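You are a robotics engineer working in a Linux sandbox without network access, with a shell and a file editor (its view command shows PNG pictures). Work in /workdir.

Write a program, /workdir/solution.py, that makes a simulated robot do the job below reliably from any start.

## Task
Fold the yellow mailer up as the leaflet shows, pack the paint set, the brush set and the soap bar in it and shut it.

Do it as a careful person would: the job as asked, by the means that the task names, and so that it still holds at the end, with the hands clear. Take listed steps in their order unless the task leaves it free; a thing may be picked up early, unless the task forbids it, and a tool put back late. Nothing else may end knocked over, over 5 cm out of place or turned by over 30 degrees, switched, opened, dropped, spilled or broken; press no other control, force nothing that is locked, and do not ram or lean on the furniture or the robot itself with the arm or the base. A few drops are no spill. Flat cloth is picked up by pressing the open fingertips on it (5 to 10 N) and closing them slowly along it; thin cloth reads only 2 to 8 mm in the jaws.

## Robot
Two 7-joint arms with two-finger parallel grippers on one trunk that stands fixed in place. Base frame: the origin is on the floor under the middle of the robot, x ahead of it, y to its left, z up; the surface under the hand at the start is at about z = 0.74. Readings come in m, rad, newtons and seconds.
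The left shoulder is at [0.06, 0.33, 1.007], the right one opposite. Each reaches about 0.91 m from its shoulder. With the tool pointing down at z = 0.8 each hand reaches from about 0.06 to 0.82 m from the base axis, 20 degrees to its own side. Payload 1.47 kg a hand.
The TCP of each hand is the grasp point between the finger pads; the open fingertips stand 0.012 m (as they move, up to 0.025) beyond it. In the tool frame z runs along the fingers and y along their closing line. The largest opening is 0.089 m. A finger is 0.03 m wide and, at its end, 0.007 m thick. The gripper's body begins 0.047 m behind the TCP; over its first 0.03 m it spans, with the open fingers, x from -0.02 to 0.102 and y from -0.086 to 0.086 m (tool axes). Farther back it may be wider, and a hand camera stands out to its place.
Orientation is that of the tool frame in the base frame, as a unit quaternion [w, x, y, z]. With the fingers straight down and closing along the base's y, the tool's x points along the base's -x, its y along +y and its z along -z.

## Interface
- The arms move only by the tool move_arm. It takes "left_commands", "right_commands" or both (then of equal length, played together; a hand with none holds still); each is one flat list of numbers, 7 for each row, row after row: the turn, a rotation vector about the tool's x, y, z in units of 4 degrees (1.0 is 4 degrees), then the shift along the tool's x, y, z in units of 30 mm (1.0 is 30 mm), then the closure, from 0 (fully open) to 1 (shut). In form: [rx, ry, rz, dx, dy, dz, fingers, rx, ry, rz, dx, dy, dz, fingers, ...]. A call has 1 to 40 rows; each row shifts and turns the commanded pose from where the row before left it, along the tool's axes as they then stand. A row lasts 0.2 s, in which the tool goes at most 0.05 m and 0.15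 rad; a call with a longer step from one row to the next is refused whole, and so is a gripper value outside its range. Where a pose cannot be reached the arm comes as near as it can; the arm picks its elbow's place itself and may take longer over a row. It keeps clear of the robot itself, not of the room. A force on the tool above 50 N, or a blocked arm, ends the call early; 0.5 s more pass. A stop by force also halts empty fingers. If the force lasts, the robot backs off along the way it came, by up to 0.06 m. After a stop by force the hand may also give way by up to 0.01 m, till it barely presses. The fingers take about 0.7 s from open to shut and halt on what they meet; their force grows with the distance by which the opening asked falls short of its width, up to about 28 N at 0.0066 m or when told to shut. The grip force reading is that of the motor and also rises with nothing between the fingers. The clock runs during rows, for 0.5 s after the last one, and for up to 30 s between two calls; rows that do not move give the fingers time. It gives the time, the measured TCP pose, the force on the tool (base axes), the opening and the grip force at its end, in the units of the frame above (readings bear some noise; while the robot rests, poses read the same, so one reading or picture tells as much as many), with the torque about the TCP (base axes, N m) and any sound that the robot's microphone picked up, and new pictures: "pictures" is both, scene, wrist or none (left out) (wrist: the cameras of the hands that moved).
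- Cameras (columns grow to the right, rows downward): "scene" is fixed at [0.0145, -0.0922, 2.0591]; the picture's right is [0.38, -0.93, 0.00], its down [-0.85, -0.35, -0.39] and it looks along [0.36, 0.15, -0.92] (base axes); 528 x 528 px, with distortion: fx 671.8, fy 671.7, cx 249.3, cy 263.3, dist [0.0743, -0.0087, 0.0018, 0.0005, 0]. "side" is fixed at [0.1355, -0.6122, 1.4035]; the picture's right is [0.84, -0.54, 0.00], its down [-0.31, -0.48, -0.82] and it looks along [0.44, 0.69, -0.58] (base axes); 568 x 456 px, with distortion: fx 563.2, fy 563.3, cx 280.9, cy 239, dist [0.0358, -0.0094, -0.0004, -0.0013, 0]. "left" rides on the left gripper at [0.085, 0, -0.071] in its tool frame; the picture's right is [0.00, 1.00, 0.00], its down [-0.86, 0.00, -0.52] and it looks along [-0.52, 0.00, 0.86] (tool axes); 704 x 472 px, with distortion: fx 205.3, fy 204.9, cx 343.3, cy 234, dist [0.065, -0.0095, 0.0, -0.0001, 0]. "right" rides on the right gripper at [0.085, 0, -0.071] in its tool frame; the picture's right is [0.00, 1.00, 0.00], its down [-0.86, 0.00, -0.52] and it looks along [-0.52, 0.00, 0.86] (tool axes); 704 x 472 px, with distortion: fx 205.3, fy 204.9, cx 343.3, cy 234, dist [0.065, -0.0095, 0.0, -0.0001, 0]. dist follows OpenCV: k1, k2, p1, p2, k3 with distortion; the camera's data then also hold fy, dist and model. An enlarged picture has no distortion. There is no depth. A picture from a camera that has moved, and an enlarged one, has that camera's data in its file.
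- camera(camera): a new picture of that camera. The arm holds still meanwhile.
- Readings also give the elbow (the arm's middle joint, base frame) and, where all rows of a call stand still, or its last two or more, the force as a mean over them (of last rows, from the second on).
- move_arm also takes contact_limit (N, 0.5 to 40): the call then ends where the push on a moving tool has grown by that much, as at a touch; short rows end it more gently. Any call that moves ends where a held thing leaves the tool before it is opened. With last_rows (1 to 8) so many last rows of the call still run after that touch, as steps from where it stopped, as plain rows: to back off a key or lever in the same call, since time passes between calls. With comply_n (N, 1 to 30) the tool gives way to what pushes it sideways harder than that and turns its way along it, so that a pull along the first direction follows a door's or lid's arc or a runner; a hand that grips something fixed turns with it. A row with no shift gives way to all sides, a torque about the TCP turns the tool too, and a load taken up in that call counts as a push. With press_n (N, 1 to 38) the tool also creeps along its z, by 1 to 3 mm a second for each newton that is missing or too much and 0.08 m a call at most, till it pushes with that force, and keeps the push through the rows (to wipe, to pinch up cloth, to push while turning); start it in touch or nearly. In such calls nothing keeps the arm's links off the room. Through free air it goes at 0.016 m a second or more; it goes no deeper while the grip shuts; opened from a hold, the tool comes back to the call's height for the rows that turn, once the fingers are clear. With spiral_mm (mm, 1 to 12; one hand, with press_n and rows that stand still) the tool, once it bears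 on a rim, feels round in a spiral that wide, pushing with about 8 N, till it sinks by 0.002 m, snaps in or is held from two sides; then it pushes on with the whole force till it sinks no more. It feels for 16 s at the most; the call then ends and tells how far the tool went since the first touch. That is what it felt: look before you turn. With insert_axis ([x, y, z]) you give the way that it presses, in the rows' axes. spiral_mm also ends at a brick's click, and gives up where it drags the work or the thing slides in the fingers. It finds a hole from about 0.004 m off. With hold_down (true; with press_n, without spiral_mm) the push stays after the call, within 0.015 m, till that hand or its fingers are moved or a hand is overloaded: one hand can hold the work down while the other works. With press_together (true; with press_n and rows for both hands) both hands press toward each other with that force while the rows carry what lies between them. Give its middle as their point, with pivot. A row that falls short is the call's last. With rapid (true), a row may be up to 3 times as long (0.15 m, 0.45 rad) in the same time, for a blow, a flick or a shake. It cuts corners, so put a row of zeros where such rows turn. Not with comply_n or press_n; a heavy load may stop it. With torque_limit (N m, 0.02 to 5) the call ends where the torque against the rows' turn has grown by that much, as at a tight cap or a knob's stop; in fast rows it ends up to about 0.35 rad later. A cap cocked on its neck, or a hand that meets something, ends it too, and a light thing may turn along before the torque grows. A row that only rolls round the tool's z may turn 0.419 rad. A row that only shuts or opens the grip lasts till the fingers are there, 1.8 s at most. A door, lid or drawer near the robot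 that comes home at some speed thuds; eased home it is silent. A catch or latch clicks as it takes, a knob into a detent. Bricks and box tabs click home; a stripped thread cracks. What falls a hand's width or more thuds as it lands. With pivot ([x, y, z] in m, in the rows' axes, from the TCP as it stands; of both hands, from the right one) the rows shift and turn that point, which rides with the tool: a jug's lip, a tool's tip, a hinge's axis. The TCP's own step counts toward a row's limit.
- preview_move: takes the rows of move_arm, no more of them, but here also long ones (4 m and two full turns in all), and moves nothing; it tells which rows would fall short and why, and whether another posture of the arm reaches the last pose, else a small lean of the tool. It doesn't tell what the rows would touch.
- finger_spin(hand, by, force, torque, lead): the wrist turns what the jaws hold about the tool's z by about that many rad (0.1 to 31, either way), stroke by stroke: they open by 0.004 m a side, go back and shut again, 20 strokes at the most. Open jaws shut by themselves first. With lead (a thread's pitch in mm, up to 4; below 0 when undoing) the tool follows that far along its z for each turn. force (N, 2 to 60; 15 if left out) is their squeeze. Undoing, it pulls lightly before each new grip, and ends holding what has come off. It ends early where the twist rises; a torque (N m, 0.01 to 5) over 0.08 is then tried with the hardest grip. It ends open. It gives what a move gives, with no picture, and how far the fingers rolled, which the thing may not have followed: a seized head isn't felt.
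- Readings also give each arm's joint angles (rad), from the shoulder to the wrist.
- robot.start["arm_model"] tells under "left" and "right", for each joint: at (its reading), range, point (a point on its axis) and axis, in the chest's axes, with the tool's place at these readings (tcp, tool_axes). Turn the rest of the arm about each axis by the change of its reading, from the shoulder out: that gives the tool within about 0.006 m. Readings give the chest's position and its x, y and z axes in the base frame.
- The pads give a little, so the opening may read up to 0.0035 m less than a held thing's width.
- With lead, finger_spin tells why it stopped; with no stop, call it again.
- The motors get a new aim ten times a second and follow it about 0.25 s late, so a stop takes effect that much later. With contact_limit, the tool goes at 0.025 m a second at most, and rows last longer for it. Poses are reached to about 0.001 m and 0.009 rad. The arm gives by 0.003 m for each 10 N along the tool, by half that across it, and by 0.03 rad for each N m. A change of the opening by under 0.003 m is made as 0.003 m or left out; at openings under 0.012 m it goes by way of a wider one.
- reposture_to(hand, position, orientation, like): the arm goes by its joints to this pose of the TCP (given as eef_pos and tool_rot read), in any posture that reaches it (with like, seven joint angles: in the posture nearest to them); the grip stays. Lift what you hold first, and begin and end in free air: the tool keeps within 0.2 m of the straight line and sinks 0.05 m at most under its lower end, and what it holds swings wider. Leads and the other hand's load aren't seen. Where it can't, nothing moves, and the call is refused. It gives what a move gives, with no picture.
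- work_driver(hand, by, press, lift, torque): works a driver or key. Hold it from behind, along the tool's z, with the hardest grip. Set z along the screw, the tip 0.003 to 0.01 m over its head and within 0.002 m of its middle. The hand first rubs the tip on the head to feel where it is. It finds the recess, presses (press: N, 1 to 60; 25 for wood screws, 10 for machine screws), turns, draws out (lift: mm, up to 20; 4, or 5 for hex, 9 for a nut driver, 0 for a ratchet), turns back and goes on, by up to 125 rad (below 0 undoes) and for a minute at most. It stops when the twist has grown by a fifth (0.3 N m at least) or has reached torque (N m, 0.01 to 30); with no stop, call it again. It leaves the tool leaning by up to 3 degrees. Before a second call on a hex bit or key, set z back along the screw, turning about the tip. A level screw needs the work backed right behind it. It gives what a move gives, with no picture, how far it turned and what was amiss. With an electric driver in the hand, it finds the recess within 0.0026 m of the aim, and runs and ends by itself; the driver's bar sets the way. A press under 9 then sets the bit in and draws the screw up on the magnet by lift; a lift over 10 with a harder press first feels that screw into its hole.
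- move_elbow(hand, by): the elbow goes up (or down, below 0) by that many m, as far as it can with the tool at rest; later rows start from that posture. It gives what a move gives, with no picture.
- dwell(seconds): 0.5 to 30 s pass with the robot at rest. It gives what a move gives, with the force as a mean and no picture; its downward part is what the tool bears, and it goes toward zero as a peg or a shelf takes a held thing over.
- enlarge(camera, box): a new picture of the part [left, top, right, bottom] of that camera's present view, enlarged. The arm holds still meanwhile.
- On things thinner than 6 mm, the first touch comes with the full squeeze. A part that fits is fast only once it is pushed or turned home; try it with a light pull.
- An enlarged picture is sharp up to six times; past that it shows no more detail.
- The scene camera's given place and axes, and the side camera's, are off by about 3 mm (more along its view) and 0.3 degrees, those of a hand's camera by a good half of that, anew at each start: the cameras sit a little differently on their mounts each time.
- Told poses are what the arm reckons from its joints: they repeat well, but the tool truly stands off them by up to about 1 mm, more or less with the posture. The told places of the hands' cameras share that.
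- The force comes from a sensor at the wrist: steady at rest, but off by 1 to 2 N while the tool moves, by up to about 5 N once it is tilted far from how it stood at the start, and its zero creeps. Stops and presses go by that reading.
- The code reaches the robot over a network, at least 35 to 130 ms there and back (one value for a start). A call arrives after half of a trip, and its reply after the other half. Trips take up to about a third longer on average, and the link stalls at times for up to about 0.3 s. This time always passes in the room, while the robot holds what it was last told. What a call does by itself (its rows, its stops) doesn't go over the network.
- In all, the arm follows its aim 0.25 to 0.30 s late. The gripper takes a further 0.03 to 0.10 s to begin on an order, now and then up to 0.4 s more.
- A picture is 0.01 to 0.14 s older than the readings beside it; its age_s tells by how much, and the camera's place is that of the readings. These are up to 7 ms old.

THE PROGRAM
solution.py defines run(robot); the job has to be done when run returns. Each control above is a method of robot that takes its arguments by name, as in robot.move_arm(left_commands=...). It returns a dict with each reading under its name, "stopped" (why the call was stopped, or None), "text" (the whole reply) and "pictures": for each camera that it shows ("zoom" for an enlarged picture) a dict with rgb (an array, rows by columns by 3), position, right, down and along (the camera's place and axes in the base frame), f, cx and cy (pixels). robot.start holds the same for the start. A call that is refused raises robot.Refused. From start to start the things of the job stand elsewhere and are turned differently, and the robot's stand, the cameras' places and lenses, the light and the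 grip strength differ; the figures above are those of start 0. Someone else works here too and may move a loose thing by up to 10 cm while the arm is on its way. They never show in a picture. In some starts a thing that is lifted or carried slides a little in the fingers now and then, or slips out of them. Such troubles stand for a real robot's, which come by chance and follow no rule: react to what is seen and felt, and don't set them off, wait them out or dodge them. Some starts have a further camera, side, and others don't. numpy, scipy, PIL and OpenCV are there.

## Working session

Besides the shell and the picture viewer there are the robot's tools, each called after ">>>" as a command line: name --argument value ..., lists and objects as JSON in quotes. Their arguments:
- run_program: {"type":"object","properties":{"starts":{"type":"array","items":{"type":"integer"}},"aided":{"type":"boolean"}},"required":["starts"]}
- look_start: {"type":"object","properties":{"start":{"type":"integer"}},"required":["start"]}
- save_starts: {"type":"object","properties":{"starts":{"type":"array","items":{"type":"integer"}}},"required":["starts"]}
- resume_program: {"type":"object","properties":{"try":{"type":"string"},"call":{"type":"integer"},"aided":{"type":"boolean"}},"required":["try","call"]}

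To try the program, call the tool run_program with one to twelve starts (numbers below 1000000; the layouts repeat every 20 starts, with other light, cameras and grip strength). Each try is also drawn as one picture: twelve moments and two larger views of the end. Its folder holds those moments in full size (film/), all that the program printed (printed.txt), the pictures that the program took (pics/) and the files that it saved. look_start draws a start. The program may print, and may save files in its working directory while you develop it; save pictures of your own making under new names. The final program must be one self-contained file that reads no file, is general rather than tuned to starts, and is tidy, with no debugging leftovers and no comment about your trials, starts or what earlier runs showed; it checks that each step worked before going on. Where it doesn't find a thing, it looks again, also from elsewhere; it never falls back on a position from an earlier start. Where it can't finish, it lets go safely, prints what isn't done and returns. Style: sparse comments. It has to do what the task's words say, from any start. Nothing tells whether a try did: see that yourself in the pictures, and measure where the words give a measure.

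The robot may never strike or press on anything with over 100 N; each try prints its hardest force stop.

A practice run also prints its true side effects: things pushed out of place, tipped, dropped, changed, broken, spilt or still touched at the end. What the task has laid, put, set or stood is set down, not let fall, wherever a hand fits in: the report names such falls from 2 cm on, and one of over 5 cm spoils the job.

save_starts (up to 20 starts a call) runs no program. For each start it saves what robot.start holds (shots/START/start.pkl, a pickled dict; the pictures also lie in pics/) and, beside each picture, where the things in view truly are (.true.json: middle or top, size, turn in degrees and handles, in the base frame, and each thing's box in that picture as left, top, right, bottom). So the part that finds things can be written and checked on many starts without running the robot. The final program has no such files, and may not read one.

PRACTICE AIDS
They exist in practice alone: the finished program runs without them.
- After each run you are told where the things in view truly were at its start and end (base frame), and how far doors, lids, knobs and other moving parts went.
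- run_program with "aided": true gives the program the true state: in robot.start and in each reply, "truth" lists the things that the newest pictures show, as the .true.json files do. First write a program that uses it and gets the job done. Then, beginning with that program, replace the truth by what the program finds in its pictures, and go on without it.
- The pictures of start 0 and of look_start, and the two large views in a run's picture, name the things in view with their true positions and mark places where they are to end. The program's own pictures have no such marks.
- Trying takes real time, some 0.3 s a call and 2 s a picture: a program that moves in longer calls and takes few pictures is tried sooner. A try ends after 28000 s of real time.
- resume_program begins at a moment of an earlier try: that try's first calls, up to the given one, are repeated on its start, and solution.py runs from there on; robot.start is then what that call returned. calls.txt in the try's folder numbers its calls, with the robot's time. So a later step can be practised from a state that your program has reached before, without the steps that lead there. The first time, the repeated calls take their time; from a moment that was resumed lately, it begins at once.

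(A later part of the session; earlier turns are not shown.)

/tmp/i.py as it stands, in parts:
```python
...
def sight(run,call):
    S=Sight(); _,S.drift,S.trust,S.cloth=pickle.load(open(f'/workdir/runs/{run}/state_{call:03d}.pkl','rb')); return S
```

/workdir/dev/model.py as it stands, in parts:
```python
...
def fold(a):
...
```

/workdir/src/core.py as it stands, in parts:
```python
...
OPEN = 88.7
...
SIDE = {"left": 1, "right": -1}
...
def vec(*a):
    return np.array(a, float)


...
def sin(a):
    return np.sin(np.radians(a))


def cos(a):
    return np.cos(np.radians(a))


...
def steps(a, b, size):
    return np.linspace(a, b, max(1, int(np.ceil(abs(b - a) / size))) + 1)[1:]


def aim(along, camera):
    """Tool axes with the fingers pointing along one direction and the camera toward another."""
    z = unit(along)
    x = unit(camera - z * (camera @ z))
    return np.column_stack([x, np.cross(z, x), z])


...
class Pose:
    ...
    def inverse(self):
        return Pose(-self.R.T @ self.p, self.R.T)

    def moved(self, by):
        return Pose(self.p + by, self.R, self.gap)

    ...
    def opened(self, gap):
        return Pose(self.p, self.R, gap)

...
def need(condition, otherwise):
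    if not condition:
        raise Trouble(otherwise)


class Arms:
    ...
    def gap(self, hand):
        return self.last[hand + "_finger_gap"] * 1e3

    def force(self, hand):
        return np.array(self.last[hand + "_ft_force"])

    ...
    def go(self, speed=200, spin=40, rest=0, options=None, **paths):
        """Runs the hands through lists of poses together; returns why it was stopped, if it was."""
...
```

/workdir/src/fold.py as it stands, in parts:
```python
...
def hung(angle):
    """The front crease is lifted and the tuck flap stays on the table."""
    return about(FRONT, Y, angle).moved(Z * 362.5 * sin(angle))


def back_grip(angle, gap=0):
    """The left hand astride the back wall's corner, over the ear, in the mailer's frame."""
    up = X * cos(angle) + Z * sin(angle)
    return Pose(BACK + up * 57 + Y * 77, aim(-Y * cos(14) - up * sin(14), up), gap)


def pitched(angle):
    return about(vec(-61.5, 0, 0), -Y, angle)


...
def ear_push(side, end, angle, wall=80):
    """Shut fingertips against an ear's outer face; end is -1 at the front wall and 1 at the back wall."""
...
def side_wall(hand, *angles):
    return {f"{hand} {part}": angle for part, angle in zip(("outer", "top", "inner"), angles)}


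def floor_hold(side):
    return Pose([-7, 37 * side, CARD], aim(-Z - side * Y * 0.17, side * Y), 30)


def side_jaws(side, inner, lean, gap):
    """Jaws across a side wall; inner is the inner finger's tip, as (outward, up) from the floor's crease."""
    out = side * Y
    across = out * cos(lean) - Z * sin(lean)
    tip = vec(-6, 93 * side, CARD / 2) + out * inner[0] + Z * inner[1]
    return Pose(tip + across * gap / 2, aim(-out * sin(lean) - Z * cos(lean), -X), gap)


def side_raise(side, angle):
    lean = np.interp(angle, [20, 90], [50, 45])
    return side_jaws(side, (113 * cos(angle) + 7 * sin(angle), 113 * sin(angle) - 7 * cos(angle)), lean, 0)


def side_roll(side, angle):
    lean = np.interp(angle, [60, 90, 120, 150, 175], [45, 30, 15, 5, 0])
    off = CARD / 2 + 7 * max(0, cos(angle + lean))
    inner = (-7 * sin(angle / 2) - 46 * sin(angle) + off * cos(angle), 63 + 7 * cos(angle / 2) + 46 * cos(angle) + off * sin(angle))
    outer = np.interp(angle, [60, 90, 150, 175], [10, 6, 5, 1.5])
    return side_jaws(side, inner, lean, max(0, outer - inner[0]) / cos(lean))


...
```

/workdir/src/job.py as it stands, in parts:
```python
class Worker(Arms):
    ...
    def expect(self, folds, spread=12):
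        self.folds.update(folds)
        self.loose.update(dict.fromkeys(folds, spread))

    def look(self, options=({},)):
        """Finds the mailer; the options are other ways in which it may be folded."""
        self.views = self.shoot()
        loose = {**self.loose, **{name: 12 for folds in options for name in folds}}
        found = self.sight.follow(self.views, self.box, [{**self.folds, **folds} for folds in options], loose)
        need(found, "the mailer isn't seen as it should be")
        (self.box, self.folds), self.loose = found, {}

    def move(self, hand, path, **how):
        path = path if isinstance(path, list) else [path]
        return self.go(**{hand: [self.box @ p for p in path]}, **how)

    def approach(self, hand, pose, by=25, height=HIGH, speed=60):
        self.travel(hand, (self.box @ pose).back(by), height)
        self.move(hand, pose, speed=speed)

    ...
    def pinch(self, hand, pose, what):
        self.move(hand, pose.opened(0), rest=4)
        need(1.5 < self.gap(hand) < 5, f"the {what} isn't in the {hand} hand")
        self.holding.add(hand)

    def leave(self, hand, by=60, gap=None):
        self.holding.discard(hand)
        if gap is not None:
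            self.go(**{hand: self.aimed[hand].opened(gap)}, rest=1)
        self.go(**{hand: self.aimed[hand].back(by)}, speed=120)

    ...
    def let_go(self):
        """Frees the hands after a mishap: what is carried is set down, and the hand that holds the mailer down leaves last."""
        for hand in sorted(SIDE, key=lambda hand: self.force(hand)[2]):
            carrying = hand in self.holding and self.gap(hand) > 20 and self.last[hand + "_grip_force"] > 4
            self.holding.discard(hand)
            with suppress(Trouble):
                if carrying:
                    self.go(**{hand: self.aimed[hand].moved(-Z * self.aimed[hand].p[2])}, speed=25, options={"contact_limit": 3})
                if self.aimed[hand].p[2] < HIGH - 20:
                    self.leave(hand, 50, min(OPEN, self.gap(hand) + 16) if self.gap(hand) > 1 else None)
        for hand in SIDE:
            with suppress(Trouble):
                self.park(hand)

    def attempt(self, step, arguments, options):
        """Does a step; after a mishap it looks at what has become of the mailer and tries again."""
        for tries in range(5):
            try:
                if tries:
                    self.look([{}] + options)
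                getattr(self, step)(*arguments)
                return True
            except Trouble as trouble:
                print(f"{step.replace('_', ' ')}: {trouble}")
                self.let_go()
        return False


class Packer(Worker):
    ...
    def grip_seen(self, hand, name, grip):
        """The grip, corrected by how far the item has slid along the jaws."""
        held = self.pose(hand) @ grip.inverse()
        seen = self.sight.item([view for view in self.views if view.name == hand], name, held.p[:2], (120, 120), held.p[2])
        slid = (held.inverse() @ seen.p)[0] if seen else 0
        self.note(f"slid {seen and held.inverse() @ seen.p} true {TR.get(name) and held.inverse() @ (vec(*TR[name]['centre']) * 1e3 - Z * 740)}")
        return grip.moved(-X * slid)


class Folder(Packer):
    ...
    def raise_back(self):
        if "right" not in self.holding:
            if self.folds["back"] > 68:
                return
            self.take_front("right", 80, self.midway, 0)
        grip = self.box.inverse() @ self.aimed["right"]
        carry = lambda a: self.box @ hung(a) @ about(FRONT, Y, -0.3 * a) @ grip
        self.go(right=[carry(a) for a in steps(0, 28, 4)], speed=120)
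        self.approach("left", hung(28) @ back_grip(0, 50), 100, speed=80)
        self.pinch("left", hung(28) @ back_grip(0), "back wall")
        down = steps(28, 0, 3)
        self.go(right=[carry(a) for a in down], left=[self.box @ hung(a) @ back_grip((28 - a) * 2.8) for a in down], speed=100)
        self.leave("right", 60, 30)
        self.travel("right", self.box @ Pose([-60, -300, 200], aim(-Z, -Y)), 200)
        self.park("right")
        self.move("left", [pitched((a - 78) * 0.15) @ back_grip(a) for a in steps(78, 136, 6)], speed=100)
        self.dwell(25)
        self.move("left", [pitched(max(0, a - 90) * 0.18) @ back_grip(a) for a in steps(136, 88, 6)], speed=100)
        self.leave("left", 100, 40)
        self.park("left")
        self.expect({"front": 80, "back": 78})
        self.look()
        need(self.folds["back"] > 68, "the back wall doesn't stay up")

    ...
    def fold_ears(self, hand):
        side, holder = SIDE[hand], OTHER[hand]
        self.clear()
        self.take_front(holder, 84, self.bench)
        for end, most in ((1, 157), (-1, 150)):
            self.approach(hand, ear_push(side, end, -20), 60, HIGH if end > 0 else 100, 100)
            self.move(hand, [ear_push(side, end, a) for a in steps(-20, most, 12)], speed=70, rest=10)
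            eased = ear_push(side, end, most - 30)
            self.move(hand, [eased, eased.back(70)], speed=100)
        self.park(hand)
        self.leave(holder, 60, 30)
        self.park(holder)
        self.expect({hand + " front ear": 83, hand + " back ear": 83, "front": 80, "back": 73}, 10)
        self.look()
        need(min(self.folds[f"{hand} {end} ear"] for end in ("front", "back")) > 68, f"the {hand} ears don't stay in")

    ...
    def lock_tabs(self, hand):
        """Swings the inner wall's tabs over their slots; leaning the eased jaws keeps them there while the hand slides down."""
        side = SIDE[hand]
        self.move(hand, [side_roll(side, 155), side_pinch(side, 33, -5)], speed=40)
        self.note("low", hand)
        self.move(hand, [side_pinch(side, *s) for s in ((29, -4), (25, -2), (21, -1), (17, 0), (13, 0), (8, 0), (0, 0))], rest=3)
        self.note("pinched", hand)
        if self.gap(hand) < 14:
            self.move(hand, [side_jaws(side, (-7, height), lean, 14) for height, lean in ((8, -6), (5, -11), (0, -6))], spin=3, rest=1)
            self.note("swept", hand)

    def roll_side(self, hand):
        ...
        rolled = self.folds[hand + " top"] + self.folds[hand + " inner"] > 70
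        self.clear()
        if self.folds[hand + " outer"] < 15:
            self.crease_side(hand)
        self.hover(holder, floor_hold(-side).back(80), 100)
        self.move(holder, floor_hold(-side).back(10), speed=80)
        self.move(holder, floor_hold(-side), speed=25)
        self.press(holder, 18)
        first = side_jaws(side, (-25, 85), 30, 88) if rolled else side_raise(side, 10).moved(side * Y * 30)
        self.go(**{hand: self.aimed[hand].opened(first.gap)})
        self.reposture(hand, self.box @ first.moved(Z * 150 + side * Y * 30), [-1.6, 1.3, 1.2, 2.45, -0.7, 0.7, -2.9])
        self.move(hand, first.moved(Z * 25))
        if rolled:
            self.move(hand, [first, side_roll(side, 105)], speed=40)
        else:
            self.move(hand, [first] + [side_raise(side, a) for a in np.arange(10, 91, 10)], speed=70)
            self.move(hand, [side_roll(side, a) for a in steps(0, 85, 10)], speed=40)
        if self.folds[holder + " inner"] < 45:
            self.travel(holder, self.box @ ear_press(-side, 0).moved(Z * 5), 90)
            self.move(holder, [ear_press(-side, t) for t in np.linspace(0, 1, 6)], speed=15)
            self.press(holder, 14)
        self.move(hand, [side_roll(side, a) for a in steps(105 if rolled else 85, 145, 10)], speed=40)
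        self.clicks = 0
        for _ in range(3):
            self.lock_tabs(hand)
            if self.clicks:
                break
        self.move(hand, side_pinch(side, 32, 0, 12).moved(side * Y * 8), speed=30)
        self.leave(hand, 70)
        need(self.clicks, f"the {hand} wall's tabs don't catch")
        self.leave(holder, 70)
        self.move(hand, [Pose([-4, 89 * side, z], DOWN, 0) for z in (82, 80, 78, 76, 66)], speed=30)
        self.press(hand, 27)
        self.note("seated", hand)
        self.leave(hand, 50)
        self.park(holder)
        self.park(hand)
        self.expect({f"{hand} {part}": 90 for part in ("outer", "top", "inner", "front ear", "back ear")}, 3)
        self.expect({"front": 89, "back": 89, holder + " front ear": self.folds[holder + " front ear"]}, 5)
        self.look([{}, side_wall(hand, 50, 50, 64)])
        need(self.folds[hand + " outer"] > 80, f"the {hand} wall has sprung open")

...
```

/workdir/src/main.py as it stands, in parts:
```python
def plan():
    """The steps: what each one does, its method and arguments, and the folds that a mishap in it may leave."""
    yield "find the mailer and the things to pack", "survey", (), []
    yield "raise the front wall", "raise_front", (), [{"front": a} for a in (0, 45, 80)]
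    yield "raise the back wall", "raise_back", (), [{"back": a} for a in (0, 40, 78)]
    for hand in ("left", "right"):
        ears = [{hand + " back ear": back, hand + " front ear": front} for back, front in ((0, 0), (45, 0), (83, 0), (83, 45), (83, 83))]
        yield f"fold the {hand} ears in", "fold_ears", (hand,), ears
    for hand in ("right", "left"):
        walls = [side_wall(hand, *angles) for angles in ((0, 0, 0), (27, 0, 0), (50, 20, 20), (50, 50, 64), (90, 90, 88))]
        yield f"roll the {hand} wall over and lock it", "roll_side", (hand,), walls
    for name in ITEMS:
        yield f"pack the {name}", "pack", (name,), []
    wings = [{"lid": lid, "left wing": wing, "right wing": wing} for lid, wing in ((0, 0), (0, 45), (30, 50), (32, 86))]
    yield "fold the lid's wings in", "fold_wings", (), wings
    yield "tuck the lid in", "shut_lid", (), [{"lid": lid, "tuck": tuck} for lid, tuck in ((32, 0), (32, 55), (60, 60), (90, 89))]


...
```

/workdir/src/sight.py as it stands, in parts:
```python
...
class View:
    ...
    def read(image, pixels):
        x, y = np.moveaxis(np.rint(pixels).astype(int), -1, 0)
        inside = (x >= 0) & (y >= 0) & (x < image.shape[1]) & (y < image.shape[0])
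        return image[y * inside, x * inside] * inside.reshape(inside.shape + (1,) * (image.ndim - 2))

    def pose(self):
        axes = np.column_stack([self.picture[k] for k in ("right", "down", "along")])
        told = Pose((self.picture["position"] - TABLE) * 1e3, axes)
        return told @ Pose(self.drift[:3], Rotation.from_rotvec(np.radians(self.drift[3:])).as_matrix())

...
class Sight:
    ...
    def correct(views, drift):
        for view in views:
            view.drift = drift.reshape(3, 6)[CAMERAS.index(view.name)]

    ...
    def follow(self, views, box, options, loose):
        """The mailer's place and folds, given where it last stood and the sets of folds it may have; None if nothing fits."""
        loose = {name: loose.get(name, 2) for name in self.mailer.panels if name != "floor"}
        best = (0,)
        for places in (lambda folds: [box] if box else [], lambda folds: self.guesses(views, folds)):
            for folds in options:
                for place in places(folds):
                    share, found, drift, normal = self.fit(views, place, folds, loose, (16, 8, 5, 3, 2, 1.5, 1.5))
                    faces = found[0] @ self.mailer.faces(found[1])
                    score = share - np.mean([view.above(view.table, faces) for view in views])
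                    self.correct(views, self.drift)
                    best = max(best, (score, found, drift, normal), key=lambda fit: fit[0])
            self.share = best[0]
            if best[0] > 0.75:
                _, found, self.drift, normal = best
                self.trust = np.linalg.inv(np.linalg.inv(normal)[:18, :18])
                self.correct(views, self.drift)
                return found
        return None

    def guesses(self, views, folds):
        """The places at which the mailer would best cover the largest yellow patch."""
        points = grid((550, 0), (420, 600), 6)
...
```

```bash
cd /workdir && python3 - <<'E'
def sub(f,*pairs):
    s=open(f).read()
    for a,b in pairs:
        assert s.count(a)==1,(f,a,s.count(a)); s=s.replace(a,b)
    open(f,'w').write(s)
sub('src/fold.py',("aim(-Y * cos(14) - up * sin(14), up)","aim(-Y * cos(11) - up * sin(11), up)"))
sub('src/job.py',
('''        self.go(right=[carry(a) for a in steps(0, 28, 4)], speed=120)
        self.approach("left", hung(28) @ back_grip(0, 50), 100, speed=80)
        self.pinch("left", hung(28) @ back_grip(0), "back wall")
        down = steps(28, 0, 3)
        self.go(right=[carry(a) for a in down], left=[self.box @ hung(a) @ back_grip((28 - a) * 2.8) for a in down], speed=100)
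''','''        self.go(right=[carry(a) for a in steps(0, 36, 4)], speed=120)
        self.approach("left", hung(36) @ back_grip(0, 50), 90, speed=80)
        self.pinch("left", hung(36) @ back_grip(0), "back wall")
        down = steps(36, 0, 3)
        self.go(right=[carry(a) for a in down], left=[self.box @ hung(a) @ back_grip(78 * (1 - a / 36)) for a in down], speed=100)
'''),
("pitched((a - 78) * 0.15)","pitched((a - 78) * 0.2)"),("pitched(max(0, a - 90) * 0.18)","pitched(max(0, a - 90) * 0.25)"),
("self.approach(hand, ear_push(side, end, -20), 60,","self.approach(hand, ear_push(side, end, -20).moved(X * end * 7), 60,"),
('''        for hand in sorted(SIDE, key=lambda hand: self.force(hand)[2]):
            carrying = hand in self.holding and self.gap(hand) > 20 and self.last[hand + "_grip_force"] > 4
            self.holding.discard(hand)
            with suppress(Trouble):
                if carrying:
                    self.go(**{hand: self.aimed[hand].moved(-Z * self.aimed[hand].p[2])}, speed=25, options={"contact_limit": 3})
''','''        for hand in sorted(SIDE, key=lambda hand: (self.force(hand)[2] > 6, hand in self.holding, self.aimed[hand].p[2])):
            carrying = self.holding == {hand} and self.gap(hand) > 1.5
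            self.holding.discard(hand)
            drop = self.aimed[hand].p[2] - (0 if self.gap(hand) > 20 else 40)
            with suppress(Trouble):
                if carrying and drop > 0:
                    self.go(**{hand: self.aimed[hand].moved(-Z * drop)}, speed=25, options={"contact_limit": 4})
'''),
('''                if tries:
                    self.look([{}] + options)
''','''                if tries:
                    self.expect({name: angle for name, angle in self.folds.items() if angle > 10}, 8)
                    self.look([{}] + options)
'''),
('''        self.note(f"slid {seen and held.inverse() @ seen.p} true {TR.get(name) and held.inverse() @ (vec(*TR[name]['centre']) * 1e3 - Z * 740)}")
        return grip.moved(-X * slid)
''','''        self.note(f"slid {seen and held.inverse() @ seen.p} true {TR.get(name) and held.inverse() @ (vec(*TR[name]['centre']) * 1e3 - Z * 740)}")
        return grip.moved(-X * slid * (abs(slid) > 4))
'''),
('''        if self.gap(hand) < 14:
            self.move(hand, [side_jaws(side, (-7, height), lean, 14) for height, lean in ((8, -6), (5, -11), (0, -6))], spin=3, rest=1)
            self.note("swept", hand)
''','''        rocking = [side_jaws(side, (-7, height), lean, 14) for height, lean in ((8, -6), (8, -6), (5, -11), (5, -11), (5, -11), (3, -3))]
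        for _ in range(4 if self.gap(hand) < 14 else 0):
            caught = self.clicks
            self.move(hand, rocking, spin=4, rest=1)
            self.note("swept", hand)
            if caught:
                break
'''),
('''        """Swings the inner wall's tabs over their slots; leaning the eased jaws keeps them there while the hand slides down."""''',
 '''        """Swings the inner wall's tabs over their slots; rocking the eased jaws works them in."""'''),
('''        first = side_jaws(side, (-25, 85), 30, 88) if rolled else side_raise(side, 10).moved(side * Y * 30)
''','''        first = side_raise(side, 10).moved(side * Y * 30)
        if rolled:
            first = side_roll(side, 60).opened(OPEN).moved(side * Y * 60 * cos(self.folds[hand + " outer"]))
'''),
('''        if rolled:
            self.move(hand, [first, side_roll(side, 105)], speed=40)
        else:
            self.move(hand, [first] + [side_raise(side, a) for a in np.arange(10, 91, 10)], speed=70)
            self.move(hand, [side_roll(side, a) for a in steps(0, 85, 10)], speed=40)
''','''        self.move(hand, [first] + [side_raise(side, a) for a in np.arange(10, 91, 10) if not rolled], speed=70)
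        self.move(hand, [side_roll(side, a) for a in steps(50 if rolled else 0, 85, 10)], speed=40)
'''),
("steps(105 if rolled else 85, 145, 10)","steps(85, 145, 10)"),
('''        for _ in range(3):
            self.lock_tabs(hand)
''','''        for _ in range(2):
            self.lock_tabs(hand)
'''),
('''        need(self.clicks, f"the {hand} wall's tabs don't catch")
        self.leave(holder, 70)
''','''        self.leave(holder, 70)
        if not self.clicks:
            self.check_side(hand)
'''),
('''        self.expect({f"{hand} {part}": 90 for part in ("outer", "top", "inner", "front ear", "back ear")}, 3)
        self.expect({"front": 89, "back": 89, holder + " front ear": self.folds[holder + " front ear"]}, 5)
        self.look([{}, side_wall(hand, 50, 50, 64)])
''','''        self.check_side(hand)

    def check_side(self, hand):
        self.expect({name: angle for name, angle in self.folds.items() if "ear" in name}, 5)
        self.look([side_locked(hand), side_sprung(hand)])
'''),
('''        loose = {**self.loose, **{name: 12 for folds in options for name in folds}}''','''        loose = {**self.loose, **{name: 8 for folds in options for name in folds}}'''),
)
sub('src/fold.py',('''def floor_hold(side):''','''def side_locked(hand):
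    return {**side_wall(hand, 90, 90, 90), "front": 89, "back": 89, hand + " front ear": 90, hand + " back ear": 90}


def side_sprung(hand):
    return side_wall(hand, 50, 45, 66)


def floor_hold(side):'''))
sub('src/main.py',('''for angles in ((0, 0, 0), (27, 0, 0), (50, 20, 20), (50, 50, 64), (90, 90, 88))]
        yield f"roll the {hand} wall over and lock it", "roll_side", (hand,), walls''','''for angles in ((0, 0, 0), (27, 0, 0), (50, 20, 20))]
        yield f"roll the {hand} wall over and lock it", "roll_side", (hand,), walls + [side_sprung(hand), side_locked(hand)]'''))
sub('src/sight.py',('''            self.share = best[0]
            if best[0] > 0.75:
                _, found, self.drift, normal = best
                self.trust = np.linalg.inv(np.linalg.inv(normal)[:18, :18])
                self.correct(views, self.drift)
                return found
        return None
''','''            self.share = best[0]
            if best[0] > 0.72:
                break
        if best[0] < 0.6:
            return None
        _, found, self.drift, normal = best
        self.trust = np.linalg.inv(np.linalg.inv(normal)[:18, :18])
        self.correct(views, self.drift)
        return found
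'''))
E
sed -n '/def roll_side/,/def fold_wings/p' src/job.py
```

```text
    def roll_side(self, hand):
        side, holder = SIDE[hand], OTHER[hand]
        rolled = self.folds[hand + " top"] + self.folds[hand + " inner"] > 70
        self.clear()
        if self.folds[hand + " outer"] < 15:
            self.crease_side(hand)
        self.hover(holder, floor_hold(-side).back(80), 100)
        self.move(holder, floor_hold(-side).back(10), speed=80)
        self.move(holder, floor_hold(-side), speed=25)
        self.press(holder, 18)
        first = side_raise(side, 10).moved(side * Y * 30)
        if rolled:
            first = side_roll(side, 60).opened(OPEN).moved(side * Y * 60 * cos(self.folds[hand + " outer"]))
        self.go(**{hand: self.aimed[hand].opened(first.gap)})
        self.reposture(hand, self.box @ first.moved(Z * 150 + side * Y * 30), [-1.6, 1.3, 1.2, 2.45, -0.7, 0.7, -2.9])
        self.move(hand, first.moved(Z * 25))
        self.move(hand, [first] + [side_raise(side, a) for a in np.arange(10, 91, 10) if not rolled], speed=70)
        self.move(hand, [side_roll(side, a) for a in steps(50 if rolled else 0, 85, 10)], speed=40)
        if self.folds[holder + " inner"] < 45:
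            self.travel(holder, self.box @ ear_press(-side, 0).moved(Z * 5), 90)
            self.move(holder, [ear_press(-side, t) for t in np.linspace(0, 1, 6)], speed=15)
            self.press(holder, 14)
        self.move(hand, [side_roll(side, a) for a in steps(85, 145, 10)], speed=40)
        self.clicks = 0
        for _ in range(2):
            self.lock_tabs(hand)
            if self.clicks:
                break
        self.move(hand, side_pinch(side, 32, 0, 12).moved(side * Y * 8), speed=30)
        self.leave(hand, 70)
        self.leave(holder, 70)
        if not self.clicks:
            self.check_side(hand)
        self.move(hand, [Pose([-4, 89 * side, z], DOWN, 0) for z in (82, 80, 78, 76, 66)], speed=30)
        self.press(hand, 27)
        self.note("seated", hand)
        self.leave(hand, 50)
        self.park(holder)
        self.park(hand)
        self.check_side(hand)

    def check_side(self, hand):
        self.expect({name: angle for name, angle in self.folds.items() if "ear" in name}, 5)
        self.look([side_locked(hand), side_sprung(hand)])
        need(self.folds[hand + " outer"] > 80, f"the {hand} wall has sprung open")

    def fold_wings(self):
```

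```bash
cd /workdir && python3 - <<'E'
s=open('src/job.py').read()
s=s.replace('''self.holding == {hand} and self.gap(hand) > 1.5
''','''self.holding == {hand} and self.gap(hand) > 1.5 and self.last[hand + "_grip_force"] > 4
''')
s=s.replace("self.leave(hand, 50, min(OPEN, self.gap(hand) + 16)","self.leave(hand, 80, min(OPEN, self.gap(hand) + 16)")
s=s.replace('''        self.note("seated", hand)
''','''        self.note("seated", hand)
        need(self.clicks or self.pose(hand).p[2] < 66.4, f"the {hand} wall's tabs aren't in their slots")
''')
open('src/job.py','w').write(s)
E
cp -r src /tmp/src_057; echo "def trial(A): stages(A)" | ./mk
```

```text
(no output)
```

>>> run_program --starts '[1,3,4,5,7,10,11,14,15,16]' --aided true

```text
start 1: the program ran to its end; ended at 934 s after 438 calls; force stops 1, the hardest at 50 N; side effects: none; picture: runs/057_start1/film.png
truly, at the start (base frame, m): yellow mailer middle [0.512, -0.016, 0.741], turned -117.0 degrees; paint set middle [0.595, 0.305, 0.749], turned 62.0 degrees; yellow mailer inside top [0.515, -0.018, 0.743], turned -117.0 degrees; brush set middle [0.532, -0.291, 0.748], turned -118.0 degrees; soap bar middle [0.406, 0.406, 0.749], turned 18.0 degrees; yellow mailer right outer wall middle [0.455, -0.128, 0.741], turned to 0.0 degrees (shut 90.0, open 0.0); yellow mailer right wall top middle [0.44, -0.159, 0.741], turned to 0.0 degrees (shut 90.0, open 0.0); yellow mailer right inner wall middle [0.424, -0.189, 0.741], turned to 0.0 degrees (shut 90.0, open 0.0); yellow mailer right front ear middle [0.377, -0.08, 0.741], turned to -0.0 degrees (shut 90.0, open 0.0); yellow mailer right back ear middle [0.541, -0.162, 0.741], turned to 0.0 degrees (shut 90.0, open 0.0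); yellow mailer front wall middle [0.429, 0.026, 0.741], turned to 0.0 degrees (shut 90.0, open 0.0); yellow mailer back wall middle [0.595, -0.058, 0.741], turned to -0.0 degrees (shut 90.0, open 0.0); yellow mailer left front ear middle [0.482, 0.13, 0.741], turned to -0.0 degrees (shut 90.0, open 0.0); yellow mailer left inner wall middle [0.599, 0.158, 0.741], turned to 0.0 degrees (shut 90.0, open 0.0); yellow mailer right lid wing middle [0.63, -0.193, 0.741], turned to 0.0 degrees (shut 90.0, open 0.0); yellow mailer left wall top middle [0.583, 0.127, 0.741], turned to 0.0 degrees (shut 90.0, open 0.0)
truly, at the end (base frame, m): yellow mailer middle [0.528, 0.0, 0.742], turned -89.0 degrees; paint set middle [0.53, 0.019, 0.752], turned -179.0 degrees; yellow mailer inside top [0.532, 0.0, 0.743], turned -89.0 degrees; brush set middle [0.514, -0.001, 0.769], turned 91.0 degrees; soap bar middle [0.522, -0.044, 0.752], turned 179.0 degrees; yellow mailer left wall top middle [0.527, 0.09, 0.804], turned to 94.9 degrees (shut 90.0, open 0.0); yellow mailer right wall top middle [0.529, -0.09, 0.804], turned to 94.8 degrees (shut 90.0, open 0.0); yellow mailer left front ear middle [0.492, 0.09, 0.772], turned to 89.5 degrees (shut 90.0, open 0.0); yellow mailer right front ear middle [0.494, -0.09, 0.772], turned to 89.5 degrees (shut 90.0, open 0.0); yellow mailer left outer wall middle [0.527, 0.094, 0.773], turned to 89.6 degrees (shut 90.0, open 0.0); yellow mailer right outer wall middle [0.529, -0.093, 0.773], turned to 89.6 degrees (shut 90.0, open 0.0); yellow mailer left lid wing middle [0.527, 0.083, 0.779], turned to 88.0 degrees (shut 90.0, open 0.0); yellow mailer left inner wall middle [0.527, 0.087, 0.773], turned to 85.5 degrees (shut 90.0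, open 0.0); yellow mailer right lid wing middle [0.529, -0.083, 0.779], turned to 87.9 degrees (shut 90.0, open 0.0); yellow mailer right inner wall middle [0.529, -0.087, 0.773], turned to 85.5 degrees (shut 90.0, open 0.0); yellow mailer left back ear middle [0.56, 0.091, 0.771], turned to 89.6 degrees (shut 90.0, open 0.0)
truly, parts that move: yellow mailer right outer wall turns from 90 (shut) to 0 (open) degrees: 0 at the start, 0 to 93.3 on the way, 89.6 at the end; yellow mailer right wall top turns from 90 (shut) to 0 (open) degrees: 0 at the start, -0.1 to 98.2 on the way, 94.8 at the end; yellow mailer right inner wall turns from 90 (shut) to 0 (open) degrees: 0 at the start, 0 to 109.3 on the way, 85.5 at the end; yellow mailer right front ear turns from 90 (shut) to 0 (open) degrees: -0 at the start, -0.4 to 149.8 on the way, 89.5 at the end; yellow mailer right back ear turns from 90 (shut) to 0 (open) degrees: 0 at the start, -1.3 to 151.8 on the way, 89.6 at the end; yellow mailer front wall turns from 90 (shut) to 0 (open) degrees: 0 at the start, 0 to 133.8 on the way, 89.3 at the end; yellow mailer back wall turns from 90 (shut) to 0 (open) degrees: -0 at the start, -2.1 to 135.9 on the way, 91.1 at the end; yellow mailer left front ear turns from 90 (shut) to 0 (open) degrees: -0 at the start, -0.1 to 148.1 on the way, 89.5 at the end
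== done 438 mishaps ['#207 stopped in row 8 (left hand): the force on the too']

start 3: the program ran to its end; ended at 806 s after 373 calls; force stops 0; side effects: none; picture: runs/057_start3/film.png
truly, at the start (base frame, m): yellow mailer middle [0.495, 0.018, 0.741], turned -100.0 degrees; paint set middle [0.428, 0.251, 0.749], turned 168.0 degrees; yellow mailer inside top [0.499, 0.018, 0.743], turned -100.0 degrees; brush set middle [0.632, -0.39, 0.748], turned 110.0 degrees; soap bar middle [0.57, 0.439, 0.749], turned -48.0 degrees; yellow mailer right wall top middle [0.466, -0.139, 0.741], turned to 0.0 degrees (shut 90.0, open 0.0); yellow mailer right outer wall middle [0.472, -0.105, 0.741], turned to 0.0 degrees (shut 90.0, open 0.0); yellow mailer right inner wall middle [0.46, -0.173, 0.741], turned to 0.0 degrees (shut 90.0, open 0.0); yellow mailer right front ear middle [0.384, -0.081, 0.741], turned to -0.0 degrees (shut 90.0, open 0.0); yellow mailer right back ear middle [0.564, -0.114, 0.741], turned to 0.0 degrees (shut 90.0, open 0.0); yellow mailer front wall middle [0.404, 0.035, 0.741], turned to 0.0 degrees (shut 90.0, open 0.0); yellow mailer back wall middle [0.587, 0.001, 0.741], turned to -0.0 degrees (shut 90.0, open 0.0); yellow mailer right lid wing middle [0.658, -0.119, 0.741], turned to 0.0 degrees (shut 90.0, open 0.0); yellow mailer left front ear middle [0.426, 0.15, 0.741], turned to -0.0 degrees (shut 90.0, open 0.0); yellow mailer left inner wall middle [0.53, 0.209, 0.741], turned to 0.0 degrees (shut 90.0, open 0.0); yellow mailer left wall top middle [0.524, 0.176, 0.741], turned to 0.0 degrees (shut 90.0, open 0.0)
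truly, at the end (base frame, m): yellow mailer middle [0.526, 0.001, 0.741], turned -89.0 degrees; paint set middle [0.525, 0.019, 0.752], turned 1.0 degrees; yellow mailer inside top [0.53, 0.001, 0.743], turned -89.0 degrees; soap bar middle [0.519, -0.045, 0.752], turned 180.0 degrees; yellow mailer left wall top middle [0.525, 0.091, 0.804], turned to 92.8 degrees (shut 90.0, open 0.0); yellow mailer right wall top middle [0.527, -0.089, 0.804], turned to 92.4 degrees (shut 90.0, open 0.0); yellow mailer left front ear middle [0.49, 0.091, 0.772], turned to 89.5 degrees (shut 90.0, open 0.0); yellow mailer right front ear middle [0.493, -0.09, 0.772], turned to 89.5 degrees (shut 90.0, open 0.0); yellow mailer left outer wall middle [0.525, 0.095, 0.773], turned to 89.6 degrees (shut 90.0, open 0.0); yellow mailer right outer wall middle [0.527, -0.093, 0.773], turned to 89.6 degrees (shut 90.0, open 0.0); yellow mailer left lid wing middle [0.525, 0.083, 0.779], turned to 89.0 degrees (shut 90.0, open 0.0); yellow mailer left inner wall middle [0.525, 0.087, 0.773], turned to 86.5 degrees (shut 90.0, open 0.0); yellow mailer right lid wing middle [0.527, -0.081, 0.779], turned to 89.0 degrees (shut 90.0, open 0.0); yellow mailer right inner wall middle [0.527, -0.085, 0.773], turned to 87.0 degrees (shut 90.0, open 0.0); yellow mailer left back ear middle [0.558, 0.092, 0.771], turned to 89.6 degrees (shut 90.0, open 0.0); yellow mailer right back ear middle [0.561, -0.089, 0.771], turned to 89.6 degrees (shut 90.0, open 0.0)
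truly, parts that move: yellow mailer right wall top turns from 90 (shut) to 0 (open) degrees: 0 at the start, 0 to 99.1 on the way, 92.4 at the end; yellow mailer right outer wall turns from 90 (shut) to 0 (open) degrees: 0 at the start, 0 to 92.7 on the way, 89.6 at the end; yellow mailer right inner wall turns from 90 (shut) to 0 (open) degrees: 0 at the start, 0 to 109.1 on the way, 87 at the end; yellow mailer right front ear turns from 90 (shut) to 0 (open) degrees: -0 at the start, -0.2 to 148.7 on the way, 89.5 at the end; yellow mailer right back ear turns from 90 (shut) to 0 (open) degrees: 0 at the start, -1.2 to 151.7 on the way, 89.6 at the end; yellow mailer front wall turns from 90 (shut) to 0 (open) degrees: 0 at the start, 0 to 134.2 on the way, 89.3 at the end; yellow mailer back wall turns from 90 (shut) to 0 (open) degrees: -0 at the start, -0.1 to 136.2 on the way, 91 at the end; yellow mailer right lid wing turns from 90 (shut) to 0 (open) degrees: 0 at the start, 0 to 93.7 on the way, 89 at the end
== done 373 mishaps []

start 4: the program ran to its end; ended at 862 s after 408 calls; force stops 0; side effects: none; picture: runs/057_start4/film.png
truly, at the start (base frame, m): yellow mailer middle [0.56, 0.035, 0.741], turned -83.0 degrees; paint set middle [0.449, 0.276, 0.749], turned -112.0 degrees; yellow mailer inside top [0.564, 0.036, 0.743], turned -83.0 degrees; brush set middle [0.511, -0.328, 0.748], turned 131.0 degrees; soap bar middle [0.559, 0.423, 0.749], turned 40.0 degrees; yellow mailer left inner wall middle [0.537, 0.228, 0.741], turned to 0.0 degrees (shut 90.0, open 0.0); yellow mailer left wall top middle [0.541, 0.194, 0.741], turned to 0.0 degrees (shut 90.0, open 0.0); yellow mailer left front ear middle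 [0.455, 0.141, 0.741], turned to -0.0 degrees (shut 90.0, open 0.0); yellow mailer left outer wall middle [0.545, 0.159, 0.741], turned to 0.0 degrees (shut 90.0, open 0.0); yellow mailer left back ear middle [0.637, 0.162, 0.741], turned to 0.0 degrees (shut 90.0, open 0.0); yellow mailer right front ear middle [0.482, -0.092, 0.741], turned to -0.0 degrees (shut 90.0, open 0.0); yellow mailer front wall middle [0.467, 0.024, 0.741], turned to 0.0 degrees (shut 90.0, open 0.0); yellow mailer right outer wall middle [0.574, -0.089, 0.741], turned to 0.0 degrees (shut 90.0, open 0.0); yellow mailer back wall middle [0.652, 0.046, 0.741], turned to -0.0 degrees (shut 90.0, open 0.0); yellow mailer right wall top middle [0.578, -0.124, 0.741], turned to 0.0 degrees (shut 90.0, open 0.0); yellow mailer left lid wing middle [0.731, 0.161, 0.741], turned to 0.0 degrees (shut 90.0, open 0.0)
truly, at the end (base frame, m): yellow mailer middle [0.529, 0.001, 0.741], turned -89.0 degrees; paint set middle [0.53, 0.019, 0.752], turned 1.0 degrees; yellow mailer inside top [0.533, 0.001, 0.743], turned -89.0 degrees; brush set middle [0.517, 0.0, 0.769], turned 90.0 degrees; soap bar middle [0.521, -0.045, 0.752], turned 179.0 degrees; yellow mailer left wall top middle [0.528, 0.091, 0.804], turned to 93.1 degrees (shut 90.0, open 0.0); yellow mailer right wall top middle [0.531, -0.089, 0.804], turned to 92.9 degrees (shut 90.0, open 0.0); yellow mailer left front ear middle [0.494, 0.09, 0.772], turned to 89.5 degrees (shut 90.0, open 0.0); yellow mailer right front ear middle [0.496, -0.09, 0.772], turned to 89.5 degrees (shut 90.0, open 0.0); yellow mailer left outer wall middle [0.528, 0.094, 0.773], turned to 89.6 degrees (shut 90.0, open 0.0); yellow mailer right outer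 wall middle [0.531, -0.093, 0.773], turned to 89.6 degrees (shut 90.0, open 0.0); yellow mailer left lid wing middle [0.529, 0.083, 0.779], turned to 89.0 degrees (shut 90.0, open 0.0); yellow mailer left inner wall middle [0.528, 0.087, 0.773], turned to 86.3 degrees (shut 90.0, open 0.0); yellow mailer right lid wing middle [0.531, -0.082, 0.779], turned to 89.0 degrees (shut 90.0, open 0.0); yellow mailer right inner wall middle [0.53, -0.086, 0.773], turned to 86.4 degrees (shut 90.0, open 0.0); yellow mailer left back ear middle [0.562, 0.091, 0.771], turned to 89.6 degrees (shut 90.0, open 0.0)
truly, parts that move: yellow mailer left inner wall turns from 90 (shut) to 0 (open) degrees: 0 at the start, 0 to 109.3 on the way, 86.3 at the end; yellow mailer left wall top turns from 90 (shut) to 0 (open) degrees: 0 at the start, 0 to 99.4 on the way, 93.1 at the end; yellow mailer left front ear turns from 90 (shut) to 0 (open) degrees: -0 at the start, -0.3 to 149.1 on the way, 89.5 at the end; yellow mailer left outer wall turns from 90 (shut) to 0 (open) degrees: 0 at the start, 0 to 90.4 on the way, 89.6 at the end; yellow mailer left back ear turns from 90 (shut) to 0 (open) degrees: 0 at the start, -1.4 to 151.6 on the way, 89.6 at the end; yellow mailer right front ear turns from 90 (shut) to 0 (open) degrees: -0 at the start, -0.3 to 148.3 on the way, 89.5 at the end; yellow mailer front wall turns from 90 (shut) to 0 (open) degrees: 0 at the start, 0 to 134.4 on the way, 89.3 at the end; yellow mailer right outer wall turns from 90 (shut) to 0 (open) degrees: 0 at the start, 0 to 92.7 on the way, 89.6 at the end
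== done 408 mishaps ['#12 stopped in row 5 (left hand): the held thing left ', '#302 stopped in row 11 (left hand): the held thing left']

start 5: the program ran to its end; ended at 544 s after 332 calls; force stops 0; side effects: none; picture: runs/057_start5/film.png
truly, at the start (base frame, m): yellow mailer middle [0.525, -0.076, 0.741], turned -88.0 degrees; paint set middle [0.626, 0.279, 0.749], turned -51.0 degrees; yellow mailer inside top [0.529, -0.076, 0.743], turned -88.0 degrees; brush set middle [0.714, -0.3, 0.748], turned -80.0 degrees; soap bar middle [0.684, 0.174, 0.749], turned -9.0 degrees; yellow mailer right front ear middle [0.438, -0.197, 0.741], turned to -0.0 degrees (shut 90.0, open 0.0); yellow mailer front wall middle [0.432, -0.08, 0.741], turned to 0.0 degrees (shut 90.0, open 0.0); yellow mailer right outer wall middle [0.53, -0.201, 0.741], turned to 0.0 degrees (shut 90.0, open 0.0); yellow mailer right wall top middle [0.532, -0.236, 0.741], turned to 0.0 degrees (shut 90.0, open 0.0); yellow mailer right inner wall middle [0.533, -0.27, 0.741], turned to 0.0 degrees (shut 90.0, open 0.0); napkin tray middle [0.6, 0.82, 0.755], turned -90.0 degrees; yellow mailer right back ear middle [0.621, -0.189, 0.741], turned to 0.0 degrees (shut 90.0, open 0.0); yellow mailer left front ear middle [0.428, 0.037, 0.741], turned to -0.0 degrees (shut 90.0, open 0.0); yellow mailer back wall middle [0.618, -0.072, 0.741], turned to -0.0 degrees (shut 90.0, open 0.0); yellow mailer left outer wall middle [0.519, 0.049, 0.741], turned to 0.0 degrees (shut 90.0, open 0.0); yellow mailer left wall top middle [0.518, 0.084, 0.741], turned to 0.0 degrees (shut 90.0, open 0.0)
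truly, at the end (base frame, m): yellow mailer middle [0.525, -0.076, 0.741], turned -88.0 degrees; paint set middle [0.626, 0.279, 0.749], turned -51.0 degrees; yellow mailer inside top [0.529, -0.076, 0.743], turned -88.0 degrees; brush set middle [0.714, -0.3, 0.748], turned -80.0 degrees; soap bar middle [0.602, 0.294, 0.767], turned -4.0 degrees; yellow mailer right inner wall middle [0.533, -0.27, 0.741], turned to 0.0 degrees (shut 90.0, open 0.0); yellow mailer right front ear middle [0.438, -0.197, 0.741], turned to -0.0 degrees (shut 90.0, open 0.0); yellow mailer right wall top middle [0.532, -0.236, 0.741], turned to 0.0 degrees (shut 90.0, open 0.0); yellow mailer right outer wall middle [0.53, -0.201, 0.741], turned to 0.0 degrees (shut 90.0, open 0.0); yellow mailer left inner wall middle [0.517, 0.118, 0.741], turned to 0.0 degrees (shut 90.0, open 0.0); yellow mailer right back ear middle [0.621, -0.189, 0.741], turned to 0.0 degrees (shut 90.0, open 0.0); yellow mailer front wall middle [0.432, -0.08, 0.741], turned to 0.0 degrees (shut 90.0, open 0.0); yellow mailer left wall top middle [0.518, 0.084, 0.741], turned to 0.0 degrees (shut 90.0, open 0.0); yellow mailer left front ear middle [0.428, 0.037, 0.741], turned to -0.0 degrees (shut 90.0, open 0.0); yellow mailer left outer wall middle [0.519, 0.049, 0.741], turned to 0.0 degrees (shut 90.0, open 0.0)
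truly, parts that move: yellow mailer right front ear turns from 90 (shut) to 0 (open) degrees: -0 at the start, -0 to -0 on the way, -0 at the end; yellow mailer front wall turns from 90 (shut) to 0 (open) degrees: 0 at the start, 0 to 0 on the way, 0 at the end; yellow mailer right outer wall turns from 90 (shut) to 0 (open) degrees: 0 at the start, 0 to 0 on the way, 0 at the end; yellow mailer right wall top turns from 90 (shut) to 0 (open) degrees: 0 at the start, 0 to 0 on the way, 0 at the end; yellow mailer right inner wall turns from 90 (shut) to 0 (open) degrees: 0 at the start, 0 to 0 on the way, 0 at the end; yellow mailer right back ear turns from 90 (shut) to 0 (open) degrees: 0 at the start, 0 to 0 on the way, 0 at the end; yellow mailer left front ear turns from 90 (shut) to 0 (open) degrees: -0 at the start, -0 to -0 on the way, -0 at the end; yellow mailer back wall turns from 90 (shut) to 0 (open) degrees: -0 at the start, -0 to -0 on the way, -0 at the end
Not done raise the front wall 332

start 7: the program ran to its end; ended at 775 s after 350 calls; force stops 0; side effects: none; picture: runs/057_start7/film.png
truly, at the start (base frame, m): yellow mailer middle [0.434, 0.061, 0.741], turned -92.0 degrees; paint set middle [0.402, 0.424, 0.749], turned -21.0 degrees; yellow mailer inside top [0.438, 0.061, 0.743], turned -92.0 degrees; brush set middle [0.354, -0.272, 0.748], turned -60.0 degrees; soap bar middle [0.509, 0.372, 0.749], turned -100.0 degrees; yellow mailer left inner wall middle [0.441, 0.255, 0.741], turned to 0.0 degrees (shut 90.0, open 0.0); yellow mailer left wall top middle [0.44, 0.221, 0.741], turned to 0.0 degrees (shut 90.0, open 0.0); yellow mailer right outer wall middle [0.429, -0.064, 0.741], turned to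 0.0 degrees (shut 90.0, open 0.0); yellow mailer right front ear middle [0.337, -0.052, 0.741], turned to -0.0 degrees (shut 90.0, open 0.0); yellow mailer right wall top middle [0.427, -0.098, 0.741], turned to 0.0 degrees (shut 90.0, open 0.0); yellow mailer left outer wall middle [0.439, 0.186, 0.741], turned to 0.0 degrees (shut 90.0, open 0.0); yellow mailer right inner wall middle [0.426, -0.133, 0.741], turned to 0.0 degrees (shut 90.0, open 0.0); yellow mailer left back ear middle [0.53, 0.175, 0.741], turned to 0.0 degrees (shut 90.0, open 0.0); yellow mailer right back ear middle [0.52, -0.06, 0.741], turned to 0.0 degrees (shut 90.0, open 0.0); yellow mailer front wall middle [0.341, 0.065, 0.741], turned to 0.0 degrees (shut 90.0, open 0.0); yellow mailer left front ear middle [0.347, 0.182, 0.741], turned to -0.0 degrees (shut 90.0, open 0.0)
truly, at the end (base frame, m): yellow mailer middle [0.527, 0.002, 0.741], turned -90.0 degrees; paint set middle [0.527, 0.02, 0.752], turned 180.0 degrees; yellow mailer inside top [0.531, 0.002, 0.743], turned -90.0 degrees; brush set middle [0.515, -0.003, 0.769], turned -90.0 degrees; soap bar middle [0.519, -0.041, 0.752], turned -1.0 degrees; yellow mailer left wall top middle [0.527, 0.092, 0.804], turned to 94.9 degrees (shut 90.0, open 0.0); yellow mailer right wall top middle [0.526, -0.089, 0.804], turned to 94.8 degrees (shut 90.0, open 0.0); yellow mailer left front ear middle [0.492, 0.092, 0.772], turned to 89.5 degrees (shut 90.0, open 0.0); yellow mailer right front ear middle [0.492, -0.089, 0.772], turned to 89.5 degrees (shut 90.0, open 0.0); yellow mailer left outer wall middle [0.527, 0.095, 0.773], turned to 89.6 degrees (shut 90.0, open 0.0); yellow mailer right outer wall middle [0.526, -0.092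, 0.773], turned to 89.6 degrees (shut 90.0, open 0.0); yellow mailer left lid wing middle [0.527, 0.084, 0.779], turned to 88.0 degrees (shut 90.0, open 0.0); yellow mailer left inner wall middle [0.527, 0.088, 0.773], turned to 85.5 degrees (shut 90.0, open 0.0); yellow mailer right lid wing middle [0.527, -0.081, 0.779], turned to 87.9 degrees (shut 90.0, open 0.0); yellow mailer right inner wall middle [0.526, -0.085, 0.773], turned to 85.6 degrees (shut 90.0, open 0.0); yellow mailer left back ear middle [0.56, 0.092, 0.771], turned to 89.6 degrees (shut 90.0, open 0.0)
truly, parts that move: yellow mailer left inner wall turns from 90 (shut) to 0 (open) degrees: 0 at the start, 0 to 109.5 on the way, 85.5 at the end; yellow mailer left wall top turns from 90 (shut) to 0 (open) degrees: 0 at the start, -0.1 to 98.3 on the way, 94.9 at the end; yellow mailer right outer wall turns from 90 (shut) to 0 (open) degrees: 0 at the start, 0 to 93.2 on the way, 89.6 at the end; yellow mailer right front ear turns from 90 (shut) to 0 (open) degrees: -0 at the start, -0.1 to 150.2 on the way, 89.5 at the end; yellow mailer right wall top turns from 90 (shut) to 0 (open) degrees: 0 at the start, 0 to 98.7 on the way, 94.8 at the end; yellow mailer left outer wall turns from 90 (shut) to 0 (open) degrees: 0 at the start, 0 to 90.4 on the way, 89.6 at the end; yellow mailer right inner wall turns from 90 (shut) to 0 (open) degrees: 0 at the start, 0 to 109 on the way, 85.6 at the end; yellow mailer left back ear turns from 90 (shut) to 0 (open) degrees: 0 at the start, -1.4 to 150.9 on the way, 89.6 at the end
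== done 350 mishaps []

start 10: the program ran to its end; ended at 830 s after 384 calls; force stops 0; side effects: none; picture: runs/057_start10/film.png
truly, at the start (base frame, m): yellow mailer middle [0.556, 0.033, 0.741], turned -105.0 degrees; paint set middle [0.788, 0.374, 0.749], turned 14.0 degrees; yellow mailer inside top [0.56, 0.032, 0.743], turned -105.0 degrees; brush set middle [0.579, -0.353, 0.748], turned 174.0 degrees; soap bar middle [0.745, 0.169, 0.749], turned -3.0 degrees; yellow mailer left front ear middle [0.499, 0.17, 0.741], turned to -0.0 degrees (shut 90.0, open 0.0); yellow mailer front wall middle [0.467, 0.057, 0.741], turned to 0.0 degrees (shut 90.0, open 0.0); yellow mailer left outer wall middle [0.589, 0.154, 0.741], turned to 0.0 degrees (shut 90.0, open 0.0); yellow mailer left wall top middle [0.598, 0.187, 0.741], turned to 0.0 degrees (shut 90.0, open 0.0); yellow mailer left inner wall middle [0.607, 0.221, 0.741], turned to 0.0 degrees (shut 90.0, open 0.0); yellow mailer right front ear middle [0.437, -0.056, 0.741], turned to -0.0 degrees (shut 90.0, open 0.0); yellow mailer right wall top middle [0.515, -0.121, 0.741], turned to 0.0 degrees (shut 90.0, open 0.0); yellow mailer right inner wall middle [0.506, -0.154, 0.741], turned to 0.0 degrees (shut 90.0, open 0.0); yellow mailer right outer wall middle [0.524, -0.088, 0.741], turned to 0.0 degrees (shut 90.0, open 0.0); yellow mailer left back ear middle [0.676, 0.123, 0.741], turned to 0.0 degrees (shut 90.0, open 0.0); yellow mailer back wall middle [0.646, 0.009, 0.741], turned to -0.0 degrees (shut 90.0, open 0.0)
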